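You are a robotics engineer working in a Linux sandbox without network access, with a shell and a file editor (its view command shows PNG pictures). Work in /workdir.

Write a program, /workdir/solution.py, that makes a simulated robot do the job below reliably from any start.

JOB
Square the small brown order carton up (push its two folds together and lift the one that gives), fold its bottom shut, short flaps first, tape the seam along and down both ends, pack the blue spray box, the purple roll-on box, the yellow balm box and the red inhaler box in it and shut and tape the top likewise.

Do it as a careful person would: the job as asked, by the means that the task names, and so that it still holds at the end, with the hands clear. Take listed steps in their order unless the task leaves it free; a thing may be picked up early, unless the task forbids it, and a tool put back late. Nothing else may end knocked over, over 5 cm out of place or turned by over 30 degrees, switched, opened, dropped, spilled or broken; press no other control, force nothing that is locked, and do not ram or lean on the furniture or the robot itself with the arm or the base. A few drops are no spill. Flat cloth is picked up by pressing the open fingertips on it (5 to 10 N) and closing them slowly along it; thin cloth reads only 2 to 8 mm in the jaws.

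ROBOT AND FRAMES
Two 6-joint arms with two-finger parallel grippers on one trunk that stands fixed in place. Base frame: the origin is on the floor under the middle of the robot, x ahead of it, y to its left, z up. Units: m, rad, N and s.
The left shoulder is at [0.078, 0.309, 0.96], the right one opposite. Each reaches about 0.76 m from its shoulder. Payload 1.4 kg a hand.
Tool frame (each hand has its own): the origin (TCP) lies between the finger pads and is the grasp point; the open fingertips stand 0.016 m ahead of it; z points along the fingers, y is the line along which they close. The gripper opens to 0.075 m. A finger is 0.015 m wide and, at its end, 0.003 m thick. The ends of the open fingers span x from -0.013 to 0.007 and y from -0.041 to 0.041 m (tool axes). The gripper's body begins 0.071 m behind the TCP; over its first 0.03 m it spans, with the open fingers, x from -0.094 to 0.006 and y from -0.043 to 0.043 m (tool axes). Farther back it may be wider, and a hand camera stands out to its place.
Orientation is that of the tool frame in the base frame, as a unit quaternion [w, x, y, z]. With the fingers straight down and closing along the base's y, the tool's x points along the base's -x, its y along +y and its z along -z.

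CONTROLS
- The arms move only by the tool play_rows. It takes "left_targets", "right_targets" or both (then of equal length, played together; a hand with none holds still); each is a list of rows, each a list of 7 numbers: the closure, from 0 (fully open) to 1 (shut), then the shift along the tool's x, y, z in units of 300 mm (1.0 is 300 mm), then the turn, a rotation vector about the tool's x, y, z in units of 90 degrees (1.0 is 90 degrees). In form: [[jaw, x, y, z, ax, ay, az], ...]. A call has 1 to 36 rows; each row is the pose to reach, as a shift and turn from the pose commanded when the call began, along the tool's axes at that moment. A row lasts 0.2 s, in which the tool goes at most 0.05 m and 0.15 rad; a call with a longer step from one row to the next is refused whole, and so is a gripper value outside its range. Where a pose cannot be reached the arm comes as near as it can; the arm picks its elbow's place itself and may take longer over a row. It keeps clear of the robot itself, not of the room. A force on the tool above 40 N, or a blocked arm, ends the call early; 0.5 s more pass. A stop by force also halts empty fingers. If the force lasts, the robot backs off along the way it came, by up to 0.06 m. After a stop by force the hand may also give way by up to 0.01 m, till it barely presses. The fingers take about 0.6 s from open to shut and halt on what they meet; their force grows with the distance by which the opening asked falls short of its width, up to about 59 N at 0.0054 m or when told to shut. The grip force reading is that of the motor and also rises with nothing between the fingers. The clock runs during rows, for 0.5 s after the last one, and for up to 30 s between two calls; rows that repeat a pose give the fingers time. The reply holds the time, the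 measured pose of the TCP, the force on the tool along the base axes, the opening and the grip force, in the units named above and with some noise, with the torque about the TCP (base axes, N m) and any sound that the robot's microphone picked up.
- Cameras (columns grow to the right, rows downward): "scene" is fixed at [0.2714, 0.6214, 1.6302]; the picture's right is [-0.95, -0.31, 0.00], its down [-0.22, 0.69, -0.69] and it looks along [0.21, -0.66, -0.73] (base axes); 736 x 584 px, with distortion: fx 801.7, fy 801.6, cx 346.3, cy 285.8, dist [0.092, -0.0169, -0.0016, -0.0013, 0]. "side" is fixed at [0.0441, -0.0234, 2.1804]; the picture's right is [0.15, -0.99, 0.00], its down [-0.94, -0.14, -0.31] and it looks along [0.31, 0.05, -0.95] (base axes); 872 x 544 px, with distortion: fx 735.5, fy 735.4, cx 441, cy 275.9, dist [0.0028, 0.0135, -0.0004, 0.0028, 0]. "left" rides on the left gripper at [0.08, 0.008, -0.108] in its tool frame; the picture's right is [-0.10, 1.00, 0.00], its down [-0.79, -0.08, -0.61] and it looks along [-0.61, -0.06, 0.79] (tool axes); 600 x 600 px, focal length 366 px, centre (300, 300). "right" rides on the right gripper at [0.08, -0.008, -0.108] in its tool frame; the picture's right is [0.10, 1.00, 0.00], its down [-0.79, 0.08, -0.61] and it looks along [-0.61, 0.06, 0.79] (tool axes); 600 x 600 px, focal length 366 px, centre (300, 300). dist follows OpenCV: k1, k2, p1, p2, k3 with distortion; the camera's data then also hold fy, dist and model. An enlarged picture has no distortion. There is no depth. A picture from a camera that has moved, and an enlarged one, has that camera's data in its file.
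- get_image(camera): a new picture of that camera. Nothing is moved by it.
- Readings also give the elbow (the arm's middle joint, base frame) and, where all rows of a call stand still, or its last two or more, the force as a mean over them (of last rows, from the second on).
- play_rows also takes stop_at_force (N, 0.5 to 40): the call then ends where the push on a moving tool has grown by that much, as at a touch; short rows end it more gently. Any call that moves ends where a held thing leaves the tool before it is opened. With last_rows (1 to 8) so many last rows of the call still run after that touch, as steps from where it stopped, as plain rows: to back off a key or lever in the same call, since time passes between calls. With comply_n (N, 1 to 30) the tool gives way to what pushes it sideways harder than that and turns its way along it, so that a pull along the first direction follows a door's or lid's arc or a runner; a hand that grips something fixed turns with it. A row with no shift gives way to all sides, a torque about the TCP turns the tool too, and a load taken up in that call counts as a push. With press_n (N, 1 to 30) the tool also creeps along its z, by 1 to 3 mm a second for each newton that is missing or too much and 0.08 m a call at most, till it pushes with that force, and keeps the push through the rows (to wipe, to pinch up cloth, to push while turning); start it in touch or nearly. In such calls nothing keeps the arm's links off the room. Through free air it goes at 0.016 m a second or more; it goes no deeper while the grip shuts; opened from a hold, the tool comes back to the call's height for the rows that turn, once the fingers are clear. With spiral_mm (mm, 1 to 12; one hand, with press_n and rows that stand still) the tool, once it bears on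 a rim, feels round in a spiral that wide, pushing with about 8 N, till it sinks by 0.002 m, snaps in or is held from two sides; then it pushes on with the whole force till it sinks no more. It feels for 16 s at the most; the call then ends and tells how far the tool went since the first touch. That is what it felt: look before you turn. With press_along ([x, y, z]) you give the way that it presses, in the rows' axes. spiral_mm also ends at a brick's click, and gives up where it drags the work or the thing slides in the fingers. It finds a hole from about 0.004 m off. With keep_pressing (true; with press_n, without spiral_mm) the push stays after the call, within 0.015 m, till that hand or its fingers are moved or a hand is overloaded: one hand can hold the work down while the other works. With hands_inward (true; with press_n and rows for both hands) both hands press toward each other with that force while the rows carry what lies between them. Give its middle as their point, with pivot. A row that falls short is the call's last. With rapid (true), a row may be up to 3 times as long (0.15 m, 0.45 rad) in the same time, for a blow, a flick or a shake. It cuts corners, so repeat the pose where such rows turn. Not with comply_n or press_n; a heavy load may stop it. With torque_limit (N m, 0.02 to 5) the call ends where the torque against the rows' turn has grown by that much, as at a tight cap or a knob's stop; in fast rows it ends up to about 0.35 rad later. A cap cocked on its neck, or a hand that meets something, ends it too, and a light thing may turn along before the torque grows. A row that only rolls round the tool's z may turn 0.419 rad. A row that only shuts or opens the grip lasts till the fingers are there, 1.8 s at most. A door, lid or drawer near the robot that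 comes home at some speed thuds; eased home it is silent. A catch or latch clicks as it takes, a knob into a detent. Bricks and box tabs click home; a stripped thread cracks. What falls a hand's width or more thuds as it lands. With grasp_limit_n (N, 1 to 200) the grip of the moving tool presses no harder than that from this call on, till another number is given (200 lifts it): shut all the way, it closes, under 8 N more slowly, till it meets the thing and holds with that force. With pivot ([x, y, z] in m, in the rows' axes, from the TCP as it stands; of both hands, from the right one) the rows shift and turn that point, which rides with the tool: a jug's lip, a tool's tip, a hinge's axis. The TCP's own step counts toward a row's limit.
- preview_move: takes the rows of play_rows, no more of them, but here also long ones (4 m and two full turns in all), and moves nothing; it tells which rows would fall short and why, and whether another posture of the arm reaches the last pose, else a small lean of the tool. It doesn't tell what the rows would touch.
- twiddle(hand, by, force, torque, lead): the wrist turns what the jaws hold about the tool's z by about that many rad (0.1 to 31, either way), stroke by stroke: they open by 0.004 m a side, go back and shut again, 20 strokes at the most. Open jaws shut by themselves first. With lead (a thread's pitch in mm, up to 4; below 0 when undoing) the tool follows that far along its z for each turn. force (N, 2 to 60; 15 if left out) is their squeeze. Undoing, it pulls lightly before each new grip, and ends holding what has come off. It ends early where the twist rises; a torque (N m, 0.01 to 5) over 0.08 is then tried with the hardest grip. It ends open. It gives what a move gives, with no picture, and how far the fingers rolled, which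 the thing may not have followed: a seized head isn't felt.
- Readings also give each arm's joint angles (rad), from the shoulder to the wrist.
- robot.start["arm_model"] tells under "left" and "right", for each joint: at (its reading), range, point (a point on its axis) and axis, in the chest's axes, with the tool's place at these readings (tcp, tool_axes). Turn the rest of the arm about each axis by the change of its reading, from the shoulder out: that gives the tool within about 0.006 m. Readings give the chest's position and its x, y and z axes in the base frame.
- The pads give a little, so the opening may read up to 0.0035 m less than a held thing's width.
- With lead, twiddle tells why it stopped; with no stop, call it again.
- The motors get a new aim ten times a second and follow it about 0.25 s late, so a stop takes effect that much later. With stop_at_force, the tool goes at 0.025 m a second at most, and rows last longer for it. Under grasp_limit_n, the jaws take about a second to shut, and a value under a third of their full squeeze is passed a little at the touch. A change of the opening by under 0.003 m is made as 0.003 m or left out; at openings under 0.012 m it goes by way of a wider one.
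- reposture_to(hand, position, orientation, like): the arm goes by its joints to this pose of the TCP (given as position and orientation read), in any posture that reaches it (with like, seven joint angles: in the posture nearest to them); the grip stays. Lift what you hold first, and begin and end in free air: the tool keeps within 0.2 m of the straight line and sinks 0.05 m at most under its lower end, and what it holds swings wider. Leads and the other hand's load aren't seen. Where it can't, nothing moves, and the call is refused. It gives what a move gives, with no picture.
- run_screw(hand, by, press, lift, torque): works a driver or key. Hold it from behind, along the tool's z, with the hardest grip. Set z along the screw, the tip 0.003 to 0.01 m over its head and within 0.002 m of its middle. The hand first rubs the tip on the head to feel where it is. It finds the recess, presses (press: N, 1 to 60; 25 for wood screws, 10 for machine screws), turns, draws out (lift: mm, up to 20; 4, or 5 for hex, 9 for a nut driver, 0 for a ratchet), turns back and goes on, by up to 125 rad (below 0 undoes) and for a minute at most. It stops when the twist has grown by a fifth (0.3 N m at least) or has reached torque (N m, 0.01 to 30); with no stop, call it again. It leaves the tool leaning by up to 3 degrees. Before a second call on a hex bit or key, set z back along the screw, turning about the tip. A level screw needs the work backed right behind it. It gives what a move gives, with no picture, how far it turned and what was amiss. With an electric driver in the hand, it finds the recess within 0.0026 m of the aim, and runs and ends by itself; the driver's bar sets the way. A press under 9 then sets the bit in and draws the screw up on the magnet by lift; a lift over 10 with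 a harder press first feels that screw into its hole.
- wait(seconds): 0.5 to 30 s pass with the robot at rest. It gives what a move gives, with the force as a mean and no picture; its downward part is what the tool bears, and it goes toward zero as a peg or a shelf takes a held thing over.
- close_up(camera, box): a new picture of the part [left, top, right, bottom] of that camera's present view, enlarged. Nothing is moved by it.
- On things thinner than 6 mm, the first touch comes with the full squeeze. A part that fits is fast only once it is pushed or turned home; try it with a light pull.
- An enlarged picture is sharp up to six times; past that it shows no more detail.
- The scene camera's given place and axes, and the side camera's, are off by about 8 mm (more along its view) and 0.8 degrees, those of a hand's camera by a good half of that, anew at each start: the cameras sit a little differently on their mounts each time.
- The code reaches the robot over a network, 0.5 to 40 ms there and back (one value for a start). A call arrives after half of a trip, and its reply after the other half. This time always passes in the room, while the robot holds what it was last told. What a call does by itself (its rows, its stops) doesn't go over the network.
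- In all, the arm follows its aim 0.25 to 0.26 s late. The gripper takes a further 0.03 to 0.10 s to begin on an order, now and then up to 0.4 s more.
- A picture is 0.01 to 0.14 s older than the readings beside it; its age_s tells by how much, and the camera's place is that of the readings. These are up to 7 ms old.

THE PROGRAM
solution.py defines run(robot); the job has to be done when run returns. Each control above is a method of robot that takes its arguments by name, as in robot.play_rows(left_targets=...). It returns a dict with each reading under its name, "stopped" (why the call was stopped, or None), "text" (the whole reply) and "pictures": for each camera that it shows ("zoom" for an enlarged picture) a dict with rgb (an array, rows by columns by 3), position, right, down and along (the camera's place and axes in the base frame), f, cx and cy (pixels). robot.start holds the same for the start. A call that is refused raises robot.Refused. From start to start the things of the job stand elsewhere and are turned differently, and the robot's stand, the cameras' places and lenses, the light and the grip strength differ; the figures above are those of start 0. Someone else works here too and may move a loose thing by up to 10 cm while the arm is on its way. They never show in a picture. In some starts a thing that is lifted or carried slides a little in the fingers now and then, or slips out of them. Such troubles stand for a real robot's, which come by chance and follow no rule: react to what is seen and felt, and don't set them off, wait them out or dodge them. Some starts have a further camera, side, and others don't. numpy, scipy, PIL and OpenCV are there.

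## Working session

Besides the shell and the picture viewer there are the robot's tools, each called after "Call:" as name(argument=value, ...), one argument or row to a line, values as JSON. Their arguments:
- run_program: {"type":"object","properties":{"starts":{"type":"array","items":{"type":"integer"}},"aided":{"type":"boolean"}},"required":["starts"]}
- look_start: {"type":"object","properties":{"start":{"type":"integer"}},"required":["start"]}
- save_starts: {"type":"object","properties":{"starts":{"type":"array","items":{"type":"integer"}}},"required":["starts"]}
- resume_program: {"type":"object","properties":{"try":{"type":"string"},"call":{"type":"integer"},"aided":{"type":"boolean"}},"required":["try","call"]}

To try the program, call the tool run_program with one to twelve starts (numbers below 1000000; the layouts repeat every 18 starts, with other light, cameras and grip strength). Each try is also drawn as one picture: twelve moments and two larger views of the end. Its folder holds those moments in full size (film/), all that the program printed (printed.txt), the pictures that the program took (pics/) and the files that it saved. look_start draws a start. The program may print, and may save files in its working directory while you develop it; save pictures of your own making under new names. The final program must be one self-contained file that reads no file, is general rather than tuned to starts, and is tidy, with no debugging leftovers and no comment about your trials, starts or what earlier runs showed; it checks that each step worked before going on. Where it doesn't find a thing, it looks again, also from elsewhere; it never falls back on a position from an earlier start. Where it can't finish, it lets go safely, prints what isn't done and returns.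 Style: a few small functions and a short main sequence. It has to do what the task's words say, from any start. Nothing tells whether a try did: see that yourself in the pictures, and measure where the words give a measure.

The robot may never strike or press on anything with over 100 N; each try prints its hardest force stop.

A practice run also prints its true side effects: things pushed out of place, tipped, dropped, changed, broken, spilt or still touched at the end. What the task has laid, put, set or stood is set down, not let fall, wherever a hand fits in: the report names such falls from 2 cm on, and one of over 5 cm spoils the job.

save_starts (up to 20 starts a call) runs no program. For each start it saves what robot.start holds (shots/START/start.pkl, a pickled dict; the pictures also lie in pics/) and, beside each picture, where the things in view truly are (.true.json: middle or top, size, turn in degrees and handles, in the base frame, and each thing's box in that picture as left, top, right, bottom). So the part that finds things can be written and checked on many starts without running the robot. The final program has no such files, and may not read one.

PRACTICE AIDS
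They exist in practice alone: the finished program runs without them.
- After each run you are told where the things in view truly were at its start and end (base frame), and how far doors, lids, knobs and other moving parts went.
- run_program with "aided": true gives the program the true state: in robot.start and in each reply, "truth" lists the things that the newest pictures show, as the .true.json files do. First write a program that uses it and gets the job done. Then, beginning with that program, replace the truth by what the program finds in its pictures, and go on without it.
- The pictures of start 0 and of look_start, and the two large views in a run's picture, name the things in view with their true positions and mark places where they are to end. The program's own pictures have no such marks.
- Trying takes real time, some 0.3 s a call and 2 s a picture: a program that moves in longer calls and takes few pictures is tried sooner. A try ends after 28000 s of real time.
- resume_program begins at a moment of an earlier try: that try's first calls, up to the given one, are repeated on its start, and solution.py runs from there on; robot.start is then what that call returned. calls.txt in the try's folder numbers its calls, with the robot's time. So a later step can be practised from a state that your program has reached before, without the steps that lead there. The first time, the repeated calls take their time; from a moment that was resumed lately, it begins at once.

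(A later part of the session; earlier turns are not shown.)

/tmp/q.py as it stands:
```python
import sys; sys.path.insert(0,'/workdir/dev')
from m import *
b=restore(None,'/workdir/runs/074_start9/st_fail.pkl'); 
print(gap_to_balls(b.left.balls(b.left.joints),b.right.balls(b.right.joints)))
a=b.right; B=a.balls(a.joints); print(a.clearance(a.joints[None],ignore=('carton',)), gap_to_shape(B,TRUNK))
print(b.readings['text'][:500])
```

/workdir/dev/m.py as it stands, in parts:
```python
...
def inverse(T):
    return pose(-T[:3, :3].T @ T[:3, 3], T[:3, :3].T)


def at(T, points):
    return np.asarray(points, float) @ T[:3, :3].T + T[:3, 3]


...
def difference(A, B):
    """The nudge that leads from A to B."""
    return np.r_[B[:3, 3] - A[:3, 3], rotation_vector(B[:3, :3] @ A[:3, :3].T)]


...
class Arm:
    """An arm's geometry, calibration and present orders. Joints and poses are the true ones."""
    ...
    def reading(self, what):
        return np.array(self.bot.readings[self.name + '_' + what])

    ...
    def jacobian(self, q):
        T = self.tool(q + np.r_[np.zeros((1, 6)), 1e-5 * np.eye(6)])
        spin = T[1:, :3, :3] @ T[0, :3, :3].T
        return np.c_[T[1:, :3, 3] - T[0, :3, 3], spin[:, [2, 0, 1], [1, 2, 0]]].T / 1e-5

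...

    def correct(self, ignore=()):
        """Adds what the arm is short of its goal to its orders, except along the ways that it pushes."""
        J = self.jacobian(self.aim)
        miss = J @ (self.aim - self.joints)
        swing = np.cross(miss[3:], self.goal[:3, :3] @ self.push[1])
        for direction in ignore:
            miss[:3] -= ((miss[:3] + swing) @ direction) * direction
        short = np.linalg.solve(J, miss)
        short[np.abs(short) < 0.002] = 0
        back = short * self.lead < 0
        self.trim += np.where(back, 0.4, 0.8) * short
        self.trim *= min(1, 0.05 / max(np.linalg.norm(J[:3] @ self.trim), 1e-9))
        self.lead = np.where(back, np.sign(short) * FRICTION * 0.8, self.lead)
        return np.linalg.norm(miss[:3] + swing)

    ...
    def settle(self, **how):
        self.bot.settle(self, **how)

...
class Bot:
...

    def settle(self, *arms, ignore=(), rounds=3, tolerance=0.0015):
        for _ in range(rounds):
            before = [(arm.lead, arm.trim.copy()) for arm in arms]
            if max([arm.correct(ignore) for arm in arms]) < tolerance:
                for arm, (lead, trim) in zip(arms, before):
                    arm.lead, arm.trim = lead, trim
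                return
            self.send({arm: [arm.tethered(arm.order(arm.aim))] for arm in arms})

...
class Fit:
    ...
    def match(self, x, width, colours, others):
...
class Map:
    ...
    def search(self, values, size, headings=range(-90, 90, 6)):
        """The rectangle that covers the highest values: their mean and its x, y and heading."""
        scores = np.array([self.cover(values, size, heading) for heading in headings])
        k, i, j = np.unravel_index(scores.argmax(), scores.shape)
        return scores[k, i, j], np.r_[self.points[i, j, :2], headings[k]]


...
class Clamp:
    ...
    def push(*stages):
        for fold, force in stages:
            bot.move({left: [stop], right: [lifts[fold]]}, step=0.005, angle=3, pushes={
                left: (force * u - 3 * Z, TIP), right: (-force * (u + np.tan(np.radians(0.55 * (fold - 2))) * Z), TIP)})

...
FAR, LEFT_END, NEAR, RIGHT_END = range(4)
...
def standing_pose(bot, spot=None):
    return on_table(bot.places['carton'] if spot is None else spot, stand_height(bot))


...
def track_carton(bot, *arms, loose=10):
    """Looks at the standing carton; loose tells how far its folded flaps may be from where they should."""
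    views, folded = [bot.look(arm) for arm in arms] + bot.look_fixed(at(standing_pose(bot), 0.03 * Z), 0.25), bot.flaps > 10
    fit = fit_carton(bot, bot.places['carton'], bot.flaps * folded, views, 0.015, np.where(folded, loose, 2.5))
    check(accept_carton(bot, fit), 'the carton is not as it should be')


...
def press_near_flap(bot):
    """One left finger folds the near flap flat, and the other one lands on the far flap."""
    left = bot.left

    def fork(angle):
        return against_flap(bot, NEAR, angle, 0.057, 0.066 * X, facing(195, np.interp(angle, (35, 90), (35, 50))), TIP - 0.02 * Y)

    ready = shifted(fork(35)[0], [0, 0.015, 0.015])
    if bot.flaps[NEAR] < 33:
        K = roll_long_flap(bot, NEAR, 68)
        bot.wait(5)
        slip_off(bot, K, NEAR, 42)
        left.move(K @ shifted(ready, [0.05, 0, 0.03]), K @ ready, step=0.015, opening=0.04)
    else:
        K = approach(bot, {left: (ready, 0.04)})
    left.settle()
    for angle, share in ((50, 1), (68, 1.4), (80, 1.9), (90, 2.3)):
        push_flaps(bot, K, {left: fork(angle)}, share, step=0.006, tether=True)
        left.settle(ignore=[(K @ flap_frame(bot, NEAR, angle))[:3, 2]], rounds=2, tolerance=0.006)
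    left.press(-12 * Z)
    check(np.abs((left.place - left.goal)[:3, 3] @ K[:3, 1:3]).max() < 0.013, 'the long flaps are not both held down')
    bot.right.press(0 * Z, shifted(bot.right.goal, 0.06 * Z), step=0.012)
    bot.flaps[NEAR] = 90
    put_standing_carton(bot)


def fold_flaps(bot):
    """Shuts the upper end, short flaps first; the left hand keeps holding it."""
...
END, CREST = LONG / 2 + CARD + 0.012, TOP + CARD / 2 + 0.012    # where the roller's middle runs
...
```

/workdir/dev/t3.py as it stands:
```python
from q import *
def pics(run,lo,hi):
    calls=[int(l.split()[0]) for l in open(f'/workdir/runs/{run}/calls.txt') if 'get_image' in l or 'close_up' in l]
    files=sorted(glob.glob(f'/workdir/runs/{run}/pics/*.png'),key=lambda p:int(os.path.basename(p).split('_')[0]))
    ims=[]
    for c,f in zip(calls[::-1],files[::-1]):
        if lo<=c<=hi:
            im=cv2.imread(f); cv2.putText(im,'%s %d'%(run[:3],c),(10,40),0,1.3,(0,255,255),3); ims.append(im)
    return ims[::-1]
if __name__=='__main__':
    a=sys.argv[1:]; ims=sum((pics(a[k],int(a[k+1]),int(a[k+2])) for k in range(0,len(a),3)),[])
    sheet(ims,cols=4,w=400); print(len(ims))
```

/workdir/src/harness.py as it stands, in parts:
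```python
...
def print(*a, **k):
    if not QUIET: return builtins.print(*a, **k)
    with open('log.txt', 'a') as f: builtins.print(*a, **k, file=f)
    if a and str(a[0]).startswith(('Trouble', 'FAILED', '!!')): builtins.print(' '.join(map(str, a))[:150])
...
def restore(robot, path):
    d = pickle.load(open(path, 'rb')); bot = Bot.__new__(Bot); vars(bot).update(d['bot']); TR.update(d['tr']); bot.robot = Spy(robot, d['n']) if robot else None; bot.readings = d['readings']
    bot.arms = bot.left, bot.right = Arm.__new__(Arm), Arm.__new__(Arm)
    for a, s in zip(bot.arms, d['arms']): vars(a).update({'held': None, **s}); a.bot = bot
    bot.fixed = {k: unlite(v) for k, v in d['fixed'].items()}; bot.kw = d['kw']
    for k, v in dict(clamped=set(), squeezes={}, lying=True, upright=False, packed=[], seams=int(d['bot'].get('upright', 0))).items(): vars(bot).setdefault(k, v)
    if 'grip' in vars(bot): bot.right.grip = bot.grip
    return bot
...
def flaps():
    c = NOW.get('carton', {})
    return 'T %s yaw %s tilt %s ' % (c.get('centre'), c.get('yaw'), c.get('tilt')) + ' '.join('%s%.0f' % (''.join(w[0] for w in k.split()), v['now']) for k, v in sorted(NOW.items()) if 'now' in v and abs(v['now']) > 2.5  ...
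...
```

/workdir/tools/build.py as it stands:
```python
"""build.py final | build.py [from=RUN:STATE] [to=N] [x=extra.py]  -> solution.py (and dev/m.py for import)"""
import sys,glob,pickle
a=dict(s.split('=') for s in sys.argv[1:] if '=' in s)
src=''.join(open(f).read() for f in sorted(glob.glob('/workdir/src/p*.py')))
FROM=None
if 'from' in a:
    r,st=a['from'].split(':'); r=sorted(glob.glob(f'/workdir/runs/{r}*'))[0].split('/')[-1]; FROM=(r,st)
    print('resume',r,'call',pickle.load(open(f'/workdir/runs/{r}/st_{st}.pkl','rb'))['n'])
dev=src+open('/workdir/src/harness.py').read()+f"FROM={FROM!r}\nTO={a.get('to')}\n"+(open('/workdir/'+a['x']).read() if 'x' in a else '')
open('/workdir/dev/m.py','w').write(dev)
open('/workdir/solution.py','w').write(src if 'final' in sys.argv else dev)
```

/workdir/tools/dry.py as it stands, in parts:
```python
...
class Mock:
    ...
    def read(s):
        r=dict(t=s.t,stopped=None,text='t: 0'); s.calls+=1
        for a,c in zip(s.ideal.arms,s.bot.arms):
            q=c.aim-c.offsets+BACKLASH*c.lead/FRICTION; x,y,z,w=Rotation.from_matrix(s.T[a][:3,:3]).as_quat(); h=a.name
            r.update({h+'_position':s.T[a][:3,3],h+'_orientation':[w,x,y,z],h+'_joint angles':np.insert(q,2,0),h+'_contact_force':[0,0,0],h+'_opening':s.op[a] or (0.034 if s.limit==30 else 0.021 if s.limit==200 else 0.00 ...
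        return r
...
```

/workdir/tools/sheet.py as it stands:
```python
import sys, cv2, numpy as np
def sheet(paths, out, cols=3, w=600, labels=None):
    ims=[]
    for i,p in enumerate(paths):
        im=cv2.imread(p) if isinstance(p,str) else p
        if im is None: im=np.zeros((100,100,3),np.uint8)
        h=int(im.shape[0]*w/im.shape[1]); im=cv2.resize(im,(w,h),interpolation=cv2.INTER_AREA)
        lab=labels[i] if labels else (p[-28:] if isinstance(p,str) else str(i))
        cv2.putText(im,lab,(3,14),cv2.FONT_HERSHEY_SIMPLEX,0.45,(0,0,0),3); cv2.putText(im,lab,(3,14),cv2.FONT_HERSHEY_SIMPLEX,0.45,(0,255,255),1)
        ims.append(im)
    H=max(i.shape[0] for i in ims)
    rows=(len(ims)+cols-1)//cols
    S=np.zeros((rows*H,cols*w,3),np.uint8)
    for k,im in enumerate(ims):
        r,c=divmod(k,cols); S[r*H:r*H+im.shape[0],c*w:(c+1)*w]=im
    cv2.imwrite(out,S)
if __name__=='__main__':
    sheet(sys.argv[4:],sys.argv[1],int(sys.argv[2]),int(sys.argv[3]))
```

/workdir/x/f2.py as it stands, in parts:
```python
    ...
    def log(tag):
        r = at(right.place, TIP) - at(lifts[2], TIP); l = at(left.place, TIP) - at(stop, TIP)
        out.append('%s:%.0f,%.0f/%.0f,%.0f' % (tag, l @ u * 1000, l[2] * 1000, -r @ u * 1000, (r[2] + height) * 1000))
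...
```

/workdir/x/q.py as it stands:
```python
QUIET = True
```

View /workdir/v/ends.png

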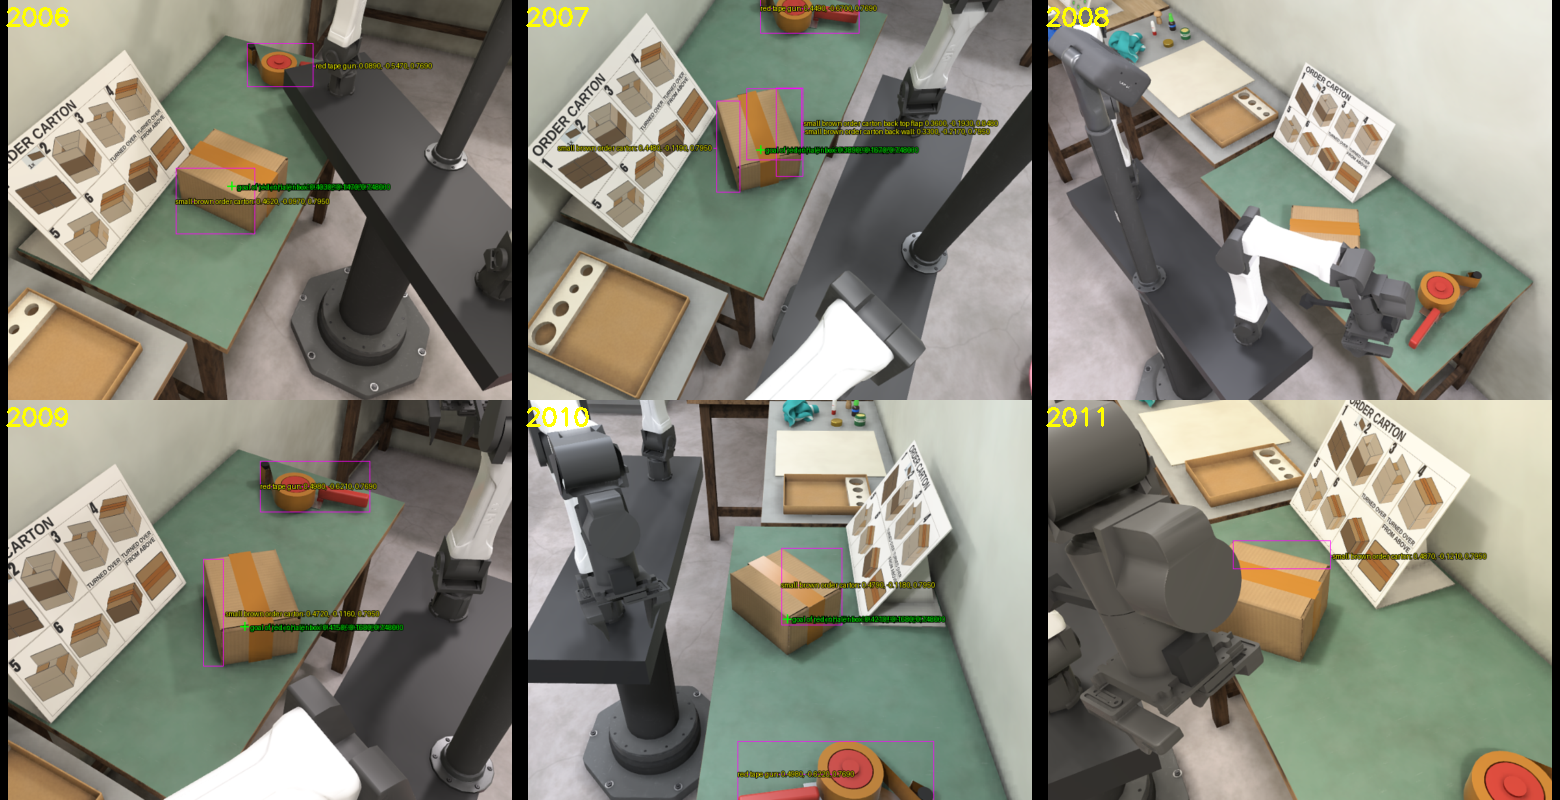

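```bash
cd /workdir; python3 tools/sheet.py v/a.png 4 400 runs/159_start2006/my_tape1_left.jpg runs/159_start2006/my_tape1_right.jpg runs/159_start2008/my_tape1_left.jpg runs/159_start2008/my_tape1_right.jpg; cat src/p8_tape.py
```

```text
# ---------------------------------------------------------------------------- the tape gun

GUN_MIDDLE, GUN_PLAN = np.array([0.025, -0.005, 0]), (0.31, 0.125)
GUN_BALLS = np.concatenate([[np.r_[ROLL + 0.028 * way(angle), 0.03] for angle in range(0, 360, 60)],
                            chain([-0.14, -0.017, 0, 0.019], [-0.03, -0.017, 0, 0.019], 5),
                            chain([0.128, -0.037, -0.011, 0.018], [0.128, -0.037, 0.011, 0.018], 2)])
GUN_LOAD, GUN_JAWS = (GUN_BALLS, GUN_MIDDLE, 4), 0.045


def gun_grip(heading, lean, along=-0.06):
    return pose([along, HANDLE[1], -0.006], facing(heading, 90 - lean))


WORK_GRIP = gun_grip(180, 0)
SHIFT_GRIPS = [gun_grip(0, lean, along) for lean, along in ((22, -0.06), (32, -0.06), (42, -0.06), (50, -0.06), (16, -0.053))]


def best_gun_grip(bot, grips, *spots):
    """The first of the grips that serves well at all spots, if any does."""
    options = np.array([on_table(spot, GUN_LEVEL + lift) for spot in spots for lift in (0, 0.05)]) @ np.array(grips)[:, None]
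    scores = bot.right.rate(options, ignore=('gun',), opening=GUN_JAWS)
    return next((grip for grip, score in zip(grips, scores) if score > 0.004), None)


def track_gun(bot, *arms):
    spot = bot.places['gun']
    search_gun(bot, [bot.look(arm) for arm in arms] + bot.look_fixed(on_table(spot, GUN_LEVEL)[:3, 3], 0.25), spot)


def holds_gun(bot):
    return abs(bot.right.reading('opening') - 0.024) < 0.008


def pick_gun(bot, grip):
    """Grips and lifts the tape gun; false if it is not where it was."""
    right, start = bot.right, bot.places['gun']
    hover(right, on_table(start, GUN_LEVEL) @ grip, GUN_JAWS)
    track_gun(bot, right)
    if not near_spot(bot.places['gun'], start, 0.012, 5):
        return False
    T = on_table(bot.places['gun'], GUN_LEVEL) @ grip
    right.move(right.raised(T, 0.045))
    right.settle()
    right.move(T, step=0.008)
    right.settle(rounds=2)
    right.set_jaws(0, grasp_limit_n=200)
    check(holds_gun(bot), 'the tape gun was not gripped')
    del bot.obstacles['gun']
    right.held = 'gun'
    right.bear(grip, *GUN_LOAD)
    right.move(shifted(T, 0.01 * Z), step=0.004)
    right.move(right.raised(T, 0.05), right.raised(T, 0.11), step=0.015)
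    return True


def lay_gun_down(bot, spot):
    right, T = bot.right, on_table(spot, GUN_LEVEL) @ bot.right.grip
    right.travel(right.raised(T, 0.11))
    right.move(right.raised(T, 0.05), shifted(T, 0.015 * Z), step=0.012)
    right.settle(rounds=1)
    right.move(T, step=0.003)
    let_go(right, GUN_JAWS)
    bot.places['gun'], bot.obstacles['gun'] = spot, gun_bulk(on_table(spot, GUN_LEVEL))
    right.move(right.raised(T, 0.045), right.raised(T, 0.09), step=0.015)
    track_gun(bot, right)


def parking_spots(bot):
    """Where the gun is out of the way and the wrist can turn far enough for the working grip."""
    spots = np.array([spot_of(pose(bot.right.shoulder + r * way(azimuth), turn(Z, azimuth + swing)) @ pose(-WORK_GRIP[:3, 3]))
                      for r in np.arange(0.26, 0.45, 0.03) for azimuth in range(-105, -15, 4) for swing in (73, 80, 90)])
    gap, inside = footing(bot, spots, GUN_PLAN, ('gun',))
    apart = np.linalg.norm((spots - work_spot(bot))[:, :2], axis=1)
    return spots[np.argsort(-np.minimum(gap, 0.04) - 5 * np.minimum(inside - 0.1, 0) - 0.1 * np.minimum(apart, 0.36))][:40]


def shift_gun(bot, goals):
    """Carries the gun to the first goal that one grip will do for."""
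    grips = ((goal, best_gun_grip(bot, SHIFT_GRIPS, bot.places['gun'], goal)) for goal in goals)
    goal, grip = next((found for found in grips if found[1] is not None), (None, None))
    check(grip is not None, 'there is no way to move the tape gun')
    if pick_gun(bot, grip):
        bot.places.setdefault('home', bot.places['gun'])
        lay_gun_down(bot, goal)


def take_gun(bot):
    for _ in range(5):
        if best_gun_grip(bot, [WORK_GRIP], bot.places['gun']) is None:
            shift_gun(bot, (spot for spot in parking_spots(bot) if best_gun_grip(bot, [WORK_GRIP], spot) is not None))
        elif pick_gun(bot, WORK_GRIP):
            bot.places.setdefault('home', bot.places['gun'])
            return
    raise Trouble('the tape gun could not be taken')


def return_gun(bot):
    for _ in range(4):
        if near_spot(bot.places['gun'], bot.places['home'], 0.02, 10):
            return
        shift_gun(bot, [bot.places['home'] + [0, 0, swing] for swing in (0, -5, 5)])
    raise Trouble('the tape gun is not back in its place')


# ---------------------------------------------------------------------------- taping

END, CREST = LONG / 2 + CARD + 0.012, TOP + CARD / 2 + 0.012    # where the roller's middle runs
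TAPE_END = TOP - 0.047


def gun_pose(x, z, tilt):
    """The gun in the carton's frame, with its roller at x and z and its handle tilt above level."""
    R = np.column_stack([-X, Z, Y]) @ turn(Z, -tilt)
    return pose([x, 0, z] - R @ ROLLER, R)


def gauge_gun(bot):
    check(holds_gun(bot), 'the tape gun has slipped out of the fingers')
    bot.right.bear(gauge(bot.right, gun_shape(np.eye(4)), ('orange', 'red'), bot.left), *GUN_LOAD)


def roll(bot, K, x, z, tilt, force, free=None, counter=None, **how):
    """Takes the roller to x and z, where it pushes with force, and tells by how much it misses that place.

    If the directions free are given, its place is corrected in all others. The left hand may push with counter.
    """
    pushes = {bot.right: (K[:3, :3] @ force, at(inverse(bot.right.grip), ROLLER))}
    if counter is not None:
        pushes[bot.left] = (K[:3, :3] @ counter, TIP)
    bot.move({arm: [K @ gun_pose(x, z, tilt) @ bot.right.grip] * (arm is bot.right) for arm in pushes}, pushes=pushes,
             **{'step': 0.005, 'angle': 2, **how})
    if free is not None:
        bot.right.settle(ignore=[K[:3, :3] @ direction for direction in free], rounds=3, tolerance=0.004)
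    return at(inverse(K) @ bot.right.place, bot.right.push[1]) - [x, 0, z]


def roll_on_seam(bot, K, stops, free=(Z,)):
    for x, tilt in stops:
        check(roll(bot, K, x, CREST, tilt, [1.5, 0, -10], free)[2] > -0.016, 'the roller is not on the seam')


def hold_far_flap(bot, K):
    """The left fingertips steady the carton beside the tape's way."""
    left = bot.left
    tools = [facing(heading, pitch, spin) for heading in (150, 142, 135, 128, 120)
             for pitch, spin in ((50, 0), (50, -60), (45, -90), (35, -90))]
    choices = list(itertools.product((0.01, 0.025, 0.04, 0.055, -0.02), (-0.052, -0.06), [R for R in tools if takes_hold(-R[2])]))
    holds = [K @ tip_at([x, y, TOP + CARD / 2], R, meeting_point(-R[2])) for x, y, R in choices]
    way_on = joined([gun_bulk(K @ gun_pose(*place)) for place in ((0, CREST, 78), (0.085, CREST, 42), (END, TOP, 40), (END, TAPE_END, 38))])
    crowding = np.maximum(0.07 - gap_to_shape(left.balls(left.solve(holds)[0])[:, :16], way_on), 0)
    costs = 0.2 * crowding + [0.03 * abs(x) + 0.1 * abs(y) + 0.005 * R[2, 2] for x, y, R in choices]
    with supposing(bot, gun=way_on):
        above, hold = left.choose([[shifted(T, 0.025 * Z), T] for T in holds], costs, ignore=('carton',), opening=0)
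    left.travel(above, 0)
    left.move(shifted(hold, 0.008 * Z), step=0.008)
    left.settle(rounds=2)
    left.press(-12 * Z, hold, step=0.004)


def tape_near_half(bot):
    """Runs the roller up the right end and to the middle of the seam, while the left hand holds the flaps."""
    bot.right.travel(standing_pose(bot) @ gun_pose(-END - 0.035, CREST + 0.02, 83) @ bot.right.grip)
    track_carton(bot, bot.left, loose=3)
    K = standing_pose(bot)
    gauge_gun(bot)
    roll(bot, K, -END - 0.012, TAPE_END, 83, 0 * X, [], step=0.012)
    roll(bot, K, -END, TAPE_END, 83, [7, 0, 0], [X], [-3.5, 0, -14])
    roll(bot, K, -END, TOP - 0.01, 83, [7, 0, 1.5], [X])
    roll(bot, K, -END, TOP - 0.004, 83, [2, 0, 1.5], None, [-1, 0, -12])
    roll(bot, K, -END + 0.004, CREST + 0.002, 83, [1, 0, 1.5], [X])
    roll(bot, K, -0.088, CREST + 0.002, 82, [0.7, 0, 0], [])
    roll_on_seam(bot, K, [(-0.086, 82)], (X, Z))
    roll_on_seam(bot, K, [(-0.05, 82), (-0.018, 82)])


def tape_far_half(bot):
    """Runs the roller on along the seam and down the left end, and pulls the tape off."""
    K = standing_pose(bot)
    bot.left.press(0 * Z)
    bot.left.move_by(K[:3, :3] @ [0.03, 0, 0.03], step=0.01)
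    hold_far_flap(bot, K)
    roll_on_seam(bot, K, [(0.025, 65), (0.06, 51), (0.086, 40)])
    with contextlib.suppress(Trouble):
        track_carton(bot, *bot.arms, loose=3)
        K = standing_pose(bot)
    roll(bot, K, 0.094, CREST, 38, [1.5, 0, -3], [Z])
    roll(bot, K, END + 0.005, CREST - 0.002, 37, [1.5, 0, 0], [Z])
    roll(bot, K, END + 0.004, TOP - 0.01, 37, [0, 0, -1.5], [])
    roll(bot, K, END, TOP - 0.012, 37, [-6, 0, -1.5], [X], [3.5, 0, -14])
    roll(bot, K, END, TAPE_END, 36, [-6, 0, -1.5], [X])
    roll(bot, K, END, TAPE_END, 36, 0 * X, None, [0, 0, -12])
    roll(bot, K, END + 0.04, TAPE_END, 42, 0 * X)
    bot.left.press(0 * Z)
    bot.move({arm: [arm.raised(arm.goal, 0.06)] for arm in bot.arms}, step=0.012)
    rest(bot.left)


def tape_contrast(view, T):
    """How much stronger the colour is at a frame on the carton than beside it, if the view shows that."""
    points = at(T, np.array(list(itertools.product((-0.004, 0, 0.004), (-0.05, -0.04, -0.01, 0, 0.01, 0.04, 0.05), [0]))))
    if not view.shows(points).all() or unit(view.place[:3, 3] - T[:3, 3]) @ T[:3, 2] < 0.25:
        return -1
    rgb = view.sample(view.rgb, view.project(points)).reshape(3, 7, 3)
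    saturation = 1 - rgb.min(-1) / (rgb.max(-1) + 1)
    return np.median(saturation[:, 2:5]) - np.median(saturation[:, [0, 1, 5, 6]])


def check_tape(bot):
    """Makes sure that tape lies all along the seam and down both ends."""
    patches = [pose([x, 0, TOP + CARD / 2]) for x in np.linspace(-0.088, 0.088, 7)]
    patches += [pose([side * (LONG / 2 + CARD), 0, TOP - drop], turn(Y, 90 * side)) for side in (-1, 1) for drop in (0.015, 0.035)]
    best, last = np.full(len(patches), -1.0), dict.fromkeys(bot.arms)
    for _ in range(3):
        for arm in bot.arms:
            heading = bot.places['carton'][2] + 90 - 90 * arm.side
            last[arm] = look_at(arm, at(standing_pose(bot), [-0.07 * arm.side, 0, TOP]), last[arm], distances=(0.22, 0.45),
                                slopes=(22, 55), headings=(heading - 50, heading + 50))
        views = list(last.values()) + bot.look_fixed(at(standing_pose(bot), TOP * Z), 0.25)
        check(accept_carton(bot, fit_carton(bot, bot.places['carton'], [90] * 4, views, 0.015, 2)), 'the flaps are not shut')
        best = np.max([best] + [[tape_contrast(view, standing_pose(bot) @ T) for T in patches] for view in views], 0)
        if best.min() > 0.06:
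            return
    raise Trouble('the tape does not lie all along the seam and down both ends')


def shut_and_tape(bot):
    stand_up(bot)
    fold_flaps(bot)
    take_gun(bot)
    tape_near_half(bot)
    tape_far_half(bot)
    lay_gun_down(bot, bot.places['gun'])
    check_tape(bot)
    bot.seams += 1
```

View /workdir/v/a.png

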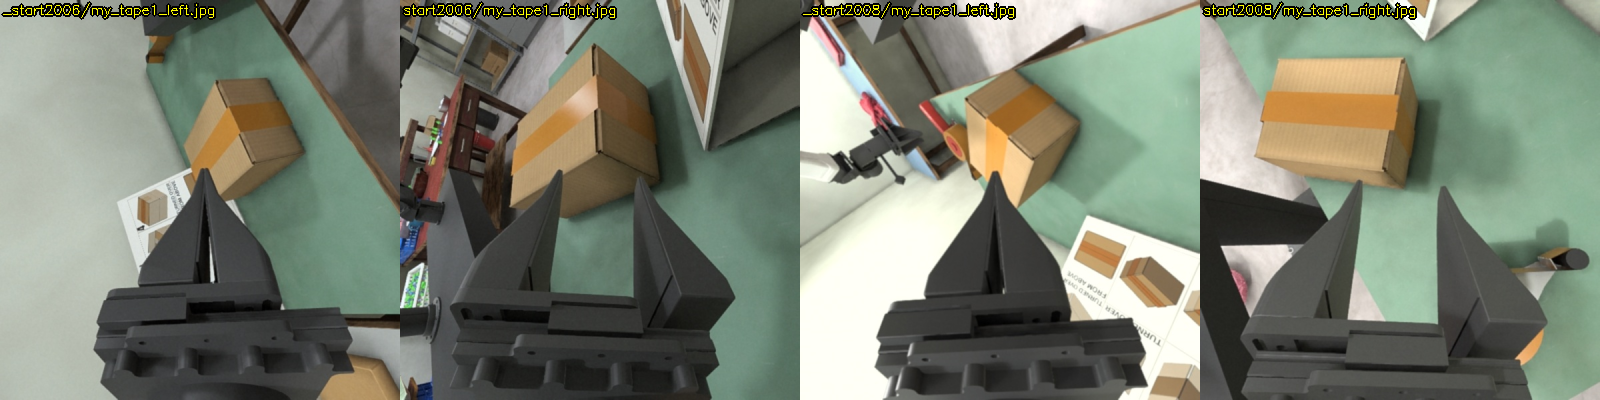

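```bash
cd /workdir/dev; python3 t3.py 159_start2008 1009 1080; sed -n '1030,1056p' ../runs/159_start2008/calls.txt | tr '\n' ';'; cat > t9.py <<'E'
from q import *
np.set_printoptions(precision=3,suppress=True,linewidth=200)
bot=restore(None,f'/workdir/runs/159_start2008/st_c1049.pkl'); K=standing_pose(bot)
for a in bot.arms:
    print(a.name, at(inverse(K)@a.place,a.push[1]), at(inverse(K)@a.goal,a.push[1]), np.degrees(difference(a.goal,a.place)[3:]), a.reading('contact_force'), a.reading('opening'), a.trim)
print(CREST)
E
python3 t9.py
```

```text
16
1030 1559.6 s play_rows;1031 1562.8 s play_rows;1032 1564.0 s play_rows;1033 1565.3 s play_rows;1034 1568.3 s play_rows;1035 1569.4 s play_rows;1036 1571.0 s play_rows;1037 1574.2 s play_rows;1038 1575.3 s play_rows;1039 1576.1 s play_rows;1040 1578.0 s play_rows;1041 1583.9 s play_rows;1042 1588.8 s play_rows;1043 1590.2 s play_rows;1044 1591.5 s play_rows;1045 1592.8 s play_rows;1046 1596.9 s play_rows;1047 1598.4 s play_rows;1048 1599.7 s play_rows;1049 1601.0 s play_rows;1050 1602.9 s play_rows;1051 1607.6 s play_rows;1052 1608.7 s play_rows;1053 1609.5 s play_rows;1054 1610.3 s play_rows;1055 1613.3 s play_rows;1056 1618.4 s play_rows;left [ 0.044 -0.05   0.052] [ 0.039 -0.05   0.059] [ 0.289  1.051 -0.07 ] [-3.8  3.  13.2] 0.0 [ 0.002  0.002  0.005 -0.01  -0.002  0.006]
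right [ 0.108 -0.002 -0.   ] [ 0.086 -0.     0.068] [5.025 1.261 3.137] [-7.6  4.5  1.2] 0.022 [-0.025  0.239  0.177 -0.591  0.102 -0.272]
0.0685
```

View /workdir/v/a.png

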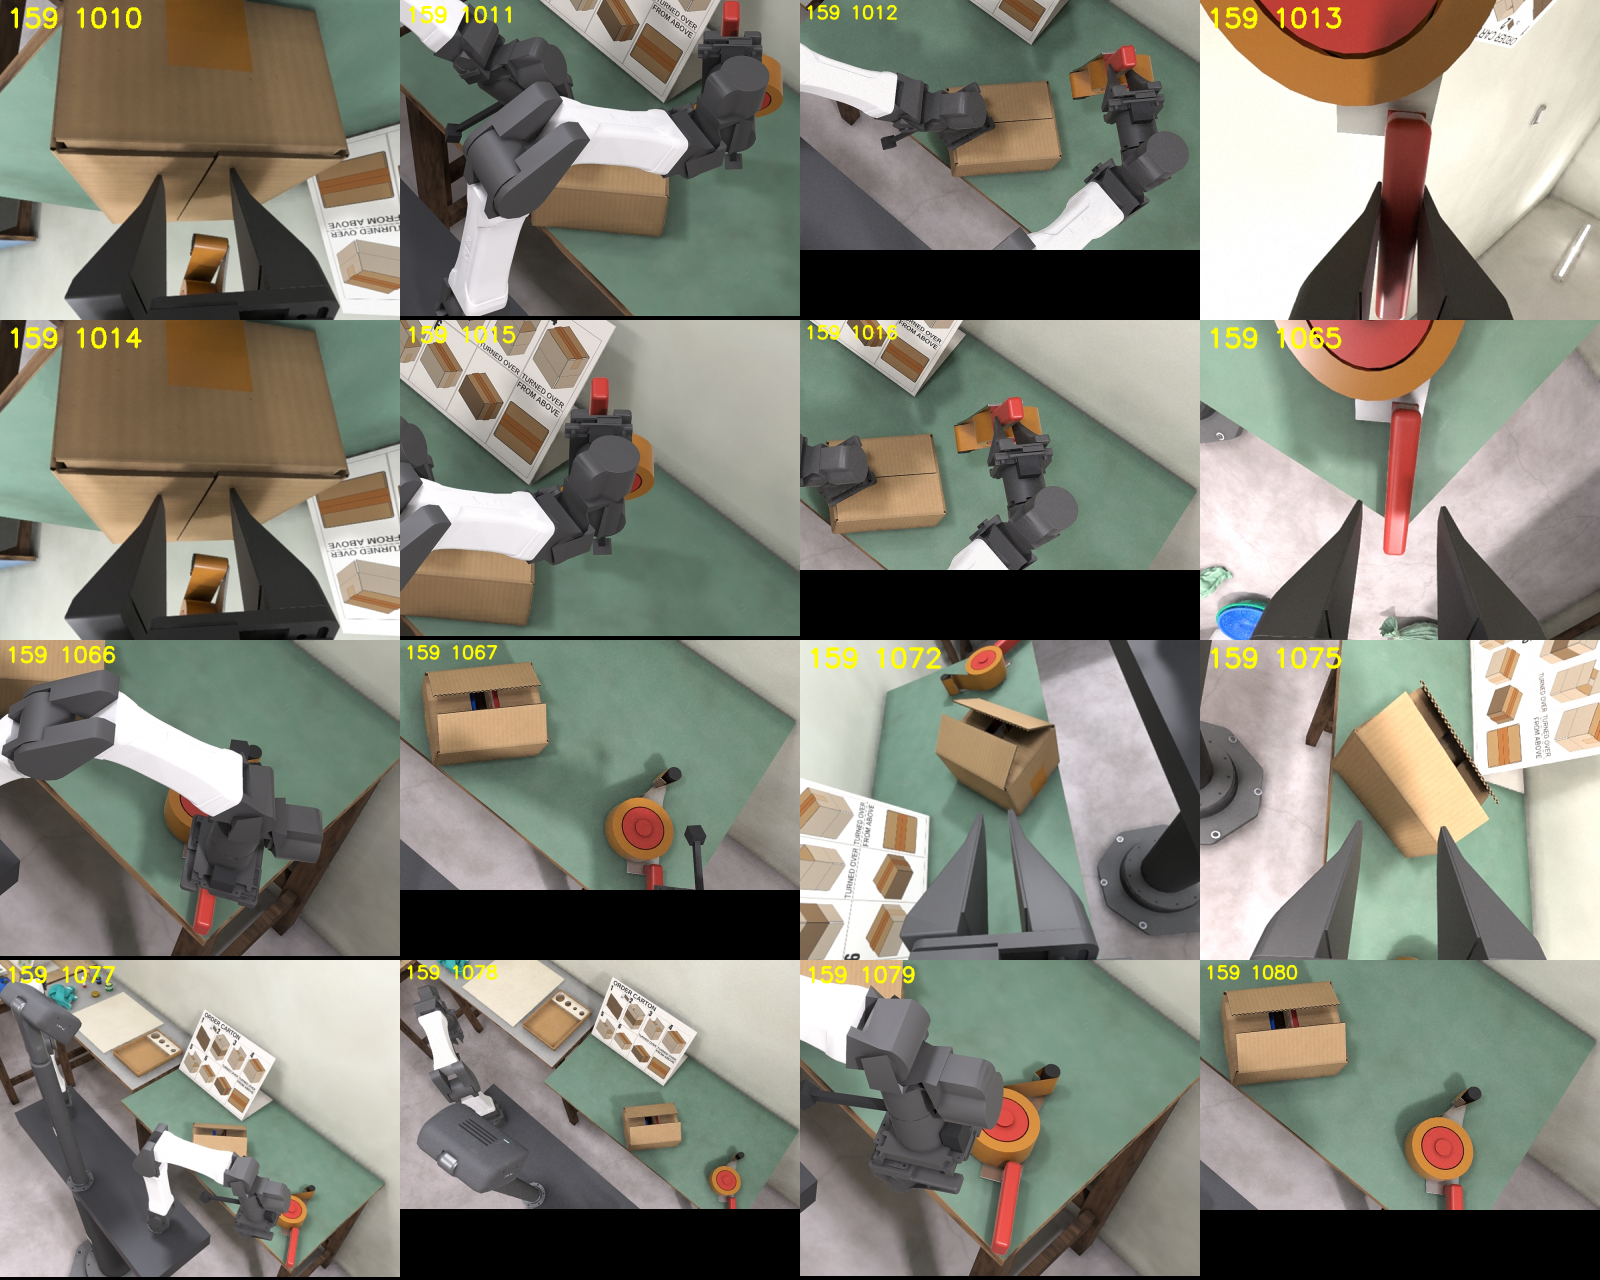

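```bash
cd /workdir; cat > tools/tapeshift.py <<'E'
import sys,re,glob,numpy as np
out=[]
for f in sorted(sum((glob.glob(f'/workdir/runs/{r}_start*/log.txt') for r in sys.argv[1:]),[])):
    L=open(f).read().splitlines(); row=[]
    for i,l in enumerate(L):
        if ' gauge ' in l and ' carton [' in L[i-1]:
            nxt=next((m for m in L[i+1:i+4] if ' carton [' in m and 'found' not in m),None)
            if nxt:
                a,b=(np.array(re.search(r'carton \[(.*?)\]',x).group(1).split(),float) for x in (L[i-1],nxt)); h=np.radians(a[2]); d=b-a
                row.append('%3.0f %3.0f %4.1f q%s'%((d[0]*np.cos(h)+d[1]*np.sin(h))*1e3,(-d[0]*np.sin(h)+d[1]*np.cos(h))*1e3,d[2],re.search(r'q (\S+)',nxt).group(1)))
            else: row.append('      -      ')
    print(f.split('/')[-2],' | '.join(row))
E
python3 tools/tapeshift.py 133 135 158 159
```

```text
133_start12  -0   3  0.0 q0.76 |   0  -0 -0.1 q0.77
133_start14  -0   3  0.0 q0.75 |   1  -1 -0.1 q0.77
133_start15   0   4 -0.1 q0.78 |   1   1 -0.4 q0.72
133_start17  -0   1  0.1 q0.77 |   0  -0  0.0 q0.82
133_start21  -0   3  0.1 q0.63 |   0  -0  0.0 q0.68
133_start28  -0   4  0.1 q0.66 |  -1  -0 -0.0 q0.62
135_start19  -0   3  0.1 q0.61 |   0  -0 -0.5 q0.65
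135_start26   6   1 -0.4 q0.65 |  -1  -1 -0.1 q0.71
135_start27  -0   4  0.1 q0.64 |   0  -0 -0.0 q0.68
135_start31  -2   2  0.1 q0.69 |   0  -0 -0.1 q0.68
135_start34  -1   3  0.1 q0.74 |   2  -1 -0.7 q0.74
135_start40  -2   3  0.4 q0.65 |   0  -0 -0.1 q0.71
158_start2000  -0   6 -0.1 q0.71 |   0  -0 -0.1 q0.62
158_start2001  -0   3  0.1 q0.69 |  -1  -1  0.1 q0.87
158_start2002   0   4  0.1 q0.68 |   0  -0  0.1 q0.76
158_start2003   3   2  0.1 q0.75 |  -1  -1 -0.3 q0.79
158_start2004   4   8 -3.0 q0.82 |   0  -0  0.0 q0.74
158_start2005  -0   4  0.1 q0.79 |   0  -0 -0.0 q0.69
159_start2006   1   1 -0.0 q0.68 |  -1   1 -0.0 q0.67
159_start2007  -0   3  0.2 q0.72 |   0  -0 -0.4 q0.68
159_start2008  -1   2  0.2 q0.75 |       -       |   0  -0  0.0 q0.77
159_start2009   0   4  0.1 q0.67 |   0  -0 -0.1 q0.70
159_start2010   1   2  0.1 q0.78 |  -1  -1 -0.0 q0.80
159_start2011  -0   3  0.1 q0.72 |   0  -0 -0.2 q0.66
```

```bash
cd /workdir/dev; cat > t9.py <<'E'
from q import *
import glob,re
np.set_printoptions(precision=1,suppress=True,linewidth=200)
for f in sorted(glob.glob('/workdir/runs/1[3-5][0-9]_start*/log.txt')):
    d=f[:-8]
    for l in open(f):
        g=re.match(r'!! call (\d+).*press_near_flap',l) or re.match(r'== state c(\d+)',l)
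        if g and (l[0]=='!' or d.split('/')[-1][:3] in ('158','159')):
            bot=restore(None,f'{d}/st_c{g.group(1)}.pkl'); a=bot.left
            if l[0]!='!' and not (a.push[0][2]==-12 and bot.flaps[NEAR]==90 and not bot.right.held and a.opening>0.03): continue
            K=standing_pose(bot); e=difference(a.goal,a.place)
            print(d.split('/')[-1],g.group(1),l[0],'up' if bot.upright else 'dn','miss',(a.place-a.goal)[:3,3]@K[:3,:3]*1e3,'rot',np.degrees(e[3:]),'F',a.reading('contact_force')@K[:3,:3],'trim',a.jacobian(a.aim)[:3]@a.trim@K[:3,:3]*1e3,'push',a.push[0]@K[:3,:3])
E
python3 t9.py
```

```text
135_start26 1076 ! up miss [ 17.2 -18.1  -1.5] rot [2.3 1.4 1.3] F [-2.2  5.2  7.9] trim [ 10.2 -48.5   6.9] push [  0.   0. -12.]
136_start18 938 ! up miss [-2.1 -1.3  3.7] rot [-0.2 -1.6 -0.2] F [ 6.5 -0.1 -0.8] trim [0. 0. 0.] push [0. 0. 0.]
136_start18 998 ! up miss [-3.1 -2.5  4.7] rot [-0.2 -1.6 -0. ] F [ 6.8 -0.5  0.3] trim [0. 0. 0.] push [0. 0. 0.]
136_start23 1151 ! up miss [ 19.6 -15.7   0.3] rot [3.1 1.9 1.1] F [-3.9  4.2  7.8] trim [ 16.2 -42.6   9.2] push [  0.   0. -12.]
156_start20 564 ! dn miss [0.2 1.2 0.9] rot [-0.1 -0.  -0.2] F [-0.7  0.6  0.2] trim [0. 0. 0.] push [0. 0. 0.]
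156_start23 988 ! up miss [ 14.7 -15.   -0.3] rot [1.8 1.4 1. ] F [-3.   4.5  7.4] trim [ 12.3 -47.9   7.3] push [  0.   0. -12.]
156_start25 1116 ! up miss [ 17.4 -18.2   1.3] rot [2.4 1.3 1.4] F [-0.7  2.4  4.5] trim [ 15.8 -47.    6.3] push [  0.   0. -12.]
158_start2000 541 = dn miss [ 7.8 -0.6  0.5] rot [ 1.2  1.  -0.1] F [-2.8  3.  13.9] trim [ 2.9 -9.6  0.6] push [  0.   0. -12.]
158_start2000 1045 = up miss [ 8.2 -0.2  2.4] rot [ 1.   0.9 -0.6] F [ 0.6  3.7 17.7] trim [ 1.8 -9.8  4.5] push [  0.   0. -12.]
158_start2001 597 = dn miss [ 0.6 -2.1  1. ] rot [-0.3  0.2 -0.9] F [ 5.7  0.2 12.7] trim [ 1.9 -5.2 -7.9] push [  0.   0. -12.]
158_start2001 1108 = up miss [3.9 1.7 1.1] rot [1.7 1.1 0.6] F [ 4.2  0.6 10. ] trim [ 6.3 -9.1  2.9] push [  0.   0. -12.]
158_start2002 544 = dn miss [ 1.3  2.7 -0.4] rot [1.4 0.9 0.6] F [2.2 1.7 9.2] trim [ 4.6 -9.6  3. ] push [  0.   0. -12.]
158_start2002 1047 = up miss [ 6.6 -1.   0.2] rot [ 1.1  0.9 -0.1] F [ 1.5  1.1 17.5] trim [-3.2 -8.8  3.2] push [  0.   0. -12.]
158_start2003 763 = dn miss [-1.   5.1 -1.1] rot [-0.9  1.1 -0.5] F [-0.5  2.3  7.6] trim [ 1.3 -5.1  0.3] push [  0.   0. -12.]
158_start2003 1274 = up miss [ 14.6 -11.3  -0.4] rot [1.7 0.8 0.3] F [-4.3  4.9  9.7] trim [  7.7 -43.9   6.5] push [  0.   0. -12.]
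158_start2004 607 = dn miss [ 6.1 -7.7 -2.5] rot [1.1 1.3 1.1] F [-5.3  5.   9.6] trim [  9.8 -31.2   1.4] push [  0.   0. -12.]
158_start2004 1128 = up miss [ 7.6 -1.5 -0.6] rot [ 0.9  1.1 -0.2] F [ 3.1  1.4 19.1] trim [-6.  -6.6  2.6] push [  0.   0. -12.]
158_start2005 470 = dn miss [0.3 2.8 0.1] rot [1.3 1.  0.7] F [4.3 1.3 9.2] trim [ 5.2 -8.5  2.8] push [  0.   0. -12.]
158_start2005 968 = up miss [2.4 3.2 1. ] rot [1.4 1.  0.6] F [ 2.3  2.  11.9] trim [ 5.9 -9.   2.8] push [  0.   0. -12.]
159_start2006 596 = dn miss [ 3.7  3.3 -0.4] rot [1.6 1.8 1. ] F [3.4 2.5 8.6] trim [  6.6 -10.3   3.4] push [  0.   0. -12.]
159_start2006 1072 = up miss [5.9 2.8 0.4] rot [1.7 1.8 0.7] F [ 4.2  1.  10.8] trim [  6.7 -12.5   4.9] push [  0.   0. -12.]
159_start2007 579 = dn miss [-0.6  2.9  0.7] rot [1.3 1.3 1. ] F [2.  0.6 9.3] trim [ 6.8 -7.3  5.6] push [  0.   0. -12.]
159_start2007 1061 = up miss [ 12.  -11.2   0.6] rot [1.6 2.  1.7] F [-3.2  5.8  8.6] trim [ 11.4 -44.6   7.5] push [  0.   0. -12.]
159_start2008 492 = dn miss [ 3.   0.4 -0. ] rot [ 0.9  0.6 -0.4] F [ 3.4  0.8 12.4] trim [ 1.5 -0.7 -1.1] push [  0.   0. -12.]
159_start2008 994 = up miss [4.6 2.4 1.6] rot [1.7 1.3 0.7] F [ 2.2  3.  11.7] trim [  6.3 -11.7   2.3] push [  0.   0. -12.]
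159_start2008 1114 = up miss [0.4 2.1 2.3] rot [-0.3  0.5 -1. ] F [ 5.6  1.5 15.4] trim [-1.6 -2.8 -4.2] push [  0.   0. -12.]
159_start2009 512 = dn miss [ 2.7  4.9 -0.2] rot [1.6 1.4 0.6] F [2.2 1.  8.7] trim [ 6.2 -4.4  5.1] push [  0.   0. -12.]
159_start2009 994 = up miss [5.5 3.  0.4] rot [1.7 1.5 1.1] F [ 3.7  0.4 10.2] trim [ 8.5 -6.2  5.1] push [  0.   0. -12.]
159_start2010 493 = dn miss [3.8 3.6 1.1] rot [1.9 1.4 0.8] F [4.  0.9 8.6] trim [ 7.4 -9.7  3.8] push [  0.   0. -12.]
159_start2010 970 = up miss [6.9 0.9 0.7] rot [2.3 1.8 0.9] F [ 2.8  0.9 12. ] trim [  4.4 -12.9   6.1] push [  0.   0. -12.]
159_start2011 597 ! dn miss [ 0.1  1.5 -0. ] rot [-0.1  0.1 -0.1] F [0.5 0.1 0.7] trim [0. 0. 0.] push [0. 0. 0.]
159_start2011 664 ! dn miss [ 17.6 -15.4   7.6] rot [2.4 1.9 1.2] F [-1.3  1.4  6.3] trim [ 21.  -40.   11.2] push [  0.   0. -12.]
159_start2011 745 = dn miss [0.9 4.  0.7] rot [-0.5  1.1 -1.2] F [ 6.3  1.5 13.1] trim [ 0.2 -4.3 -5.7] push [  0.   0. -12.]
159_start2011 1229 = up miss [5.2 0.9 1.8] rot [1.8 1.5 1.1] F [ 3.4  0.5 11.6] trim [ 8.2 -7.3  3.2] push [  0.   0. -12.]
```

```bash
cd /workdir; python3 - <<'E'
import sys; sys.path.insert(0,'tools'); from ed import *
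sub(p2,"def correct(self, ignore=()):","def correct(self, ignore, limit):")
sub(p2,"self.trim *= min(1, 0.05 / max(","self.trim *= min(1, limit / max(")
sub(p2,"def settle(self, *arms, ignore=(), rounds=3, tolerance=0.0015):","def settle(self, *arms, ignore=(), rounds=3, tolerance=0.0015, limit=0.05):")
sub(p2,"arm.correct(ignore) for","arm.correct(ignore, limit) for")
sub(p7,"rounds=2, tolerance=0.006)","rounds=2, tolerance=0.006, limit=0.02)")
E
grep -n "correct(" src/*.py | cut -c1-120; cat > x/nf.py <<'E'
_correct = Arm.correct
def _c(self, ignore, limit):
    r = _correct(self, ignore, limit)
    if limit < 0.05:
        K = standing_pose(self.bot); print('  miss', ((self.place - self.goal)[:3, 3] @ K[:3, :3] * 1e3).round(), 'trim', (self.jacobian(self.aim)[:3] @ self.trim @ K[:3, :3] * 1e3).round(), 'F', (self.reading('contact_force') @ K[:3, :3]).round())
    return r
Arm.correct = _c
def extra(bot):
    fold_flaps(bot); a = bot.left; K = standing_pose(bot)
    print('end', ((a.place - a.goal)[:3, 3] @ K[:3, :3] * 1e3).round()); track_carton(bot, bot.left, loose=3)
E
cp runs/159_start2011/st_6.pkl runs/159_start2011/st_s6.pkl; cp runs/158_start2003/st_9.pkl runs/158_start2003/st_s9.pkl; cp runs/159_start2007/st_9.pkl runs/159_start2007/st_s9.pkl; python3 tools/build.py from=159_start2011:s6 x=x/nf.py
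```

```text
src/p2_arm.py:230:    def correct(self, ignore, limit):
src/p2_arm.py:395:            if max([arm.correct(ignore, limit) for arm in arms]) < tolerance:
resume 159_start2011 call 525
```

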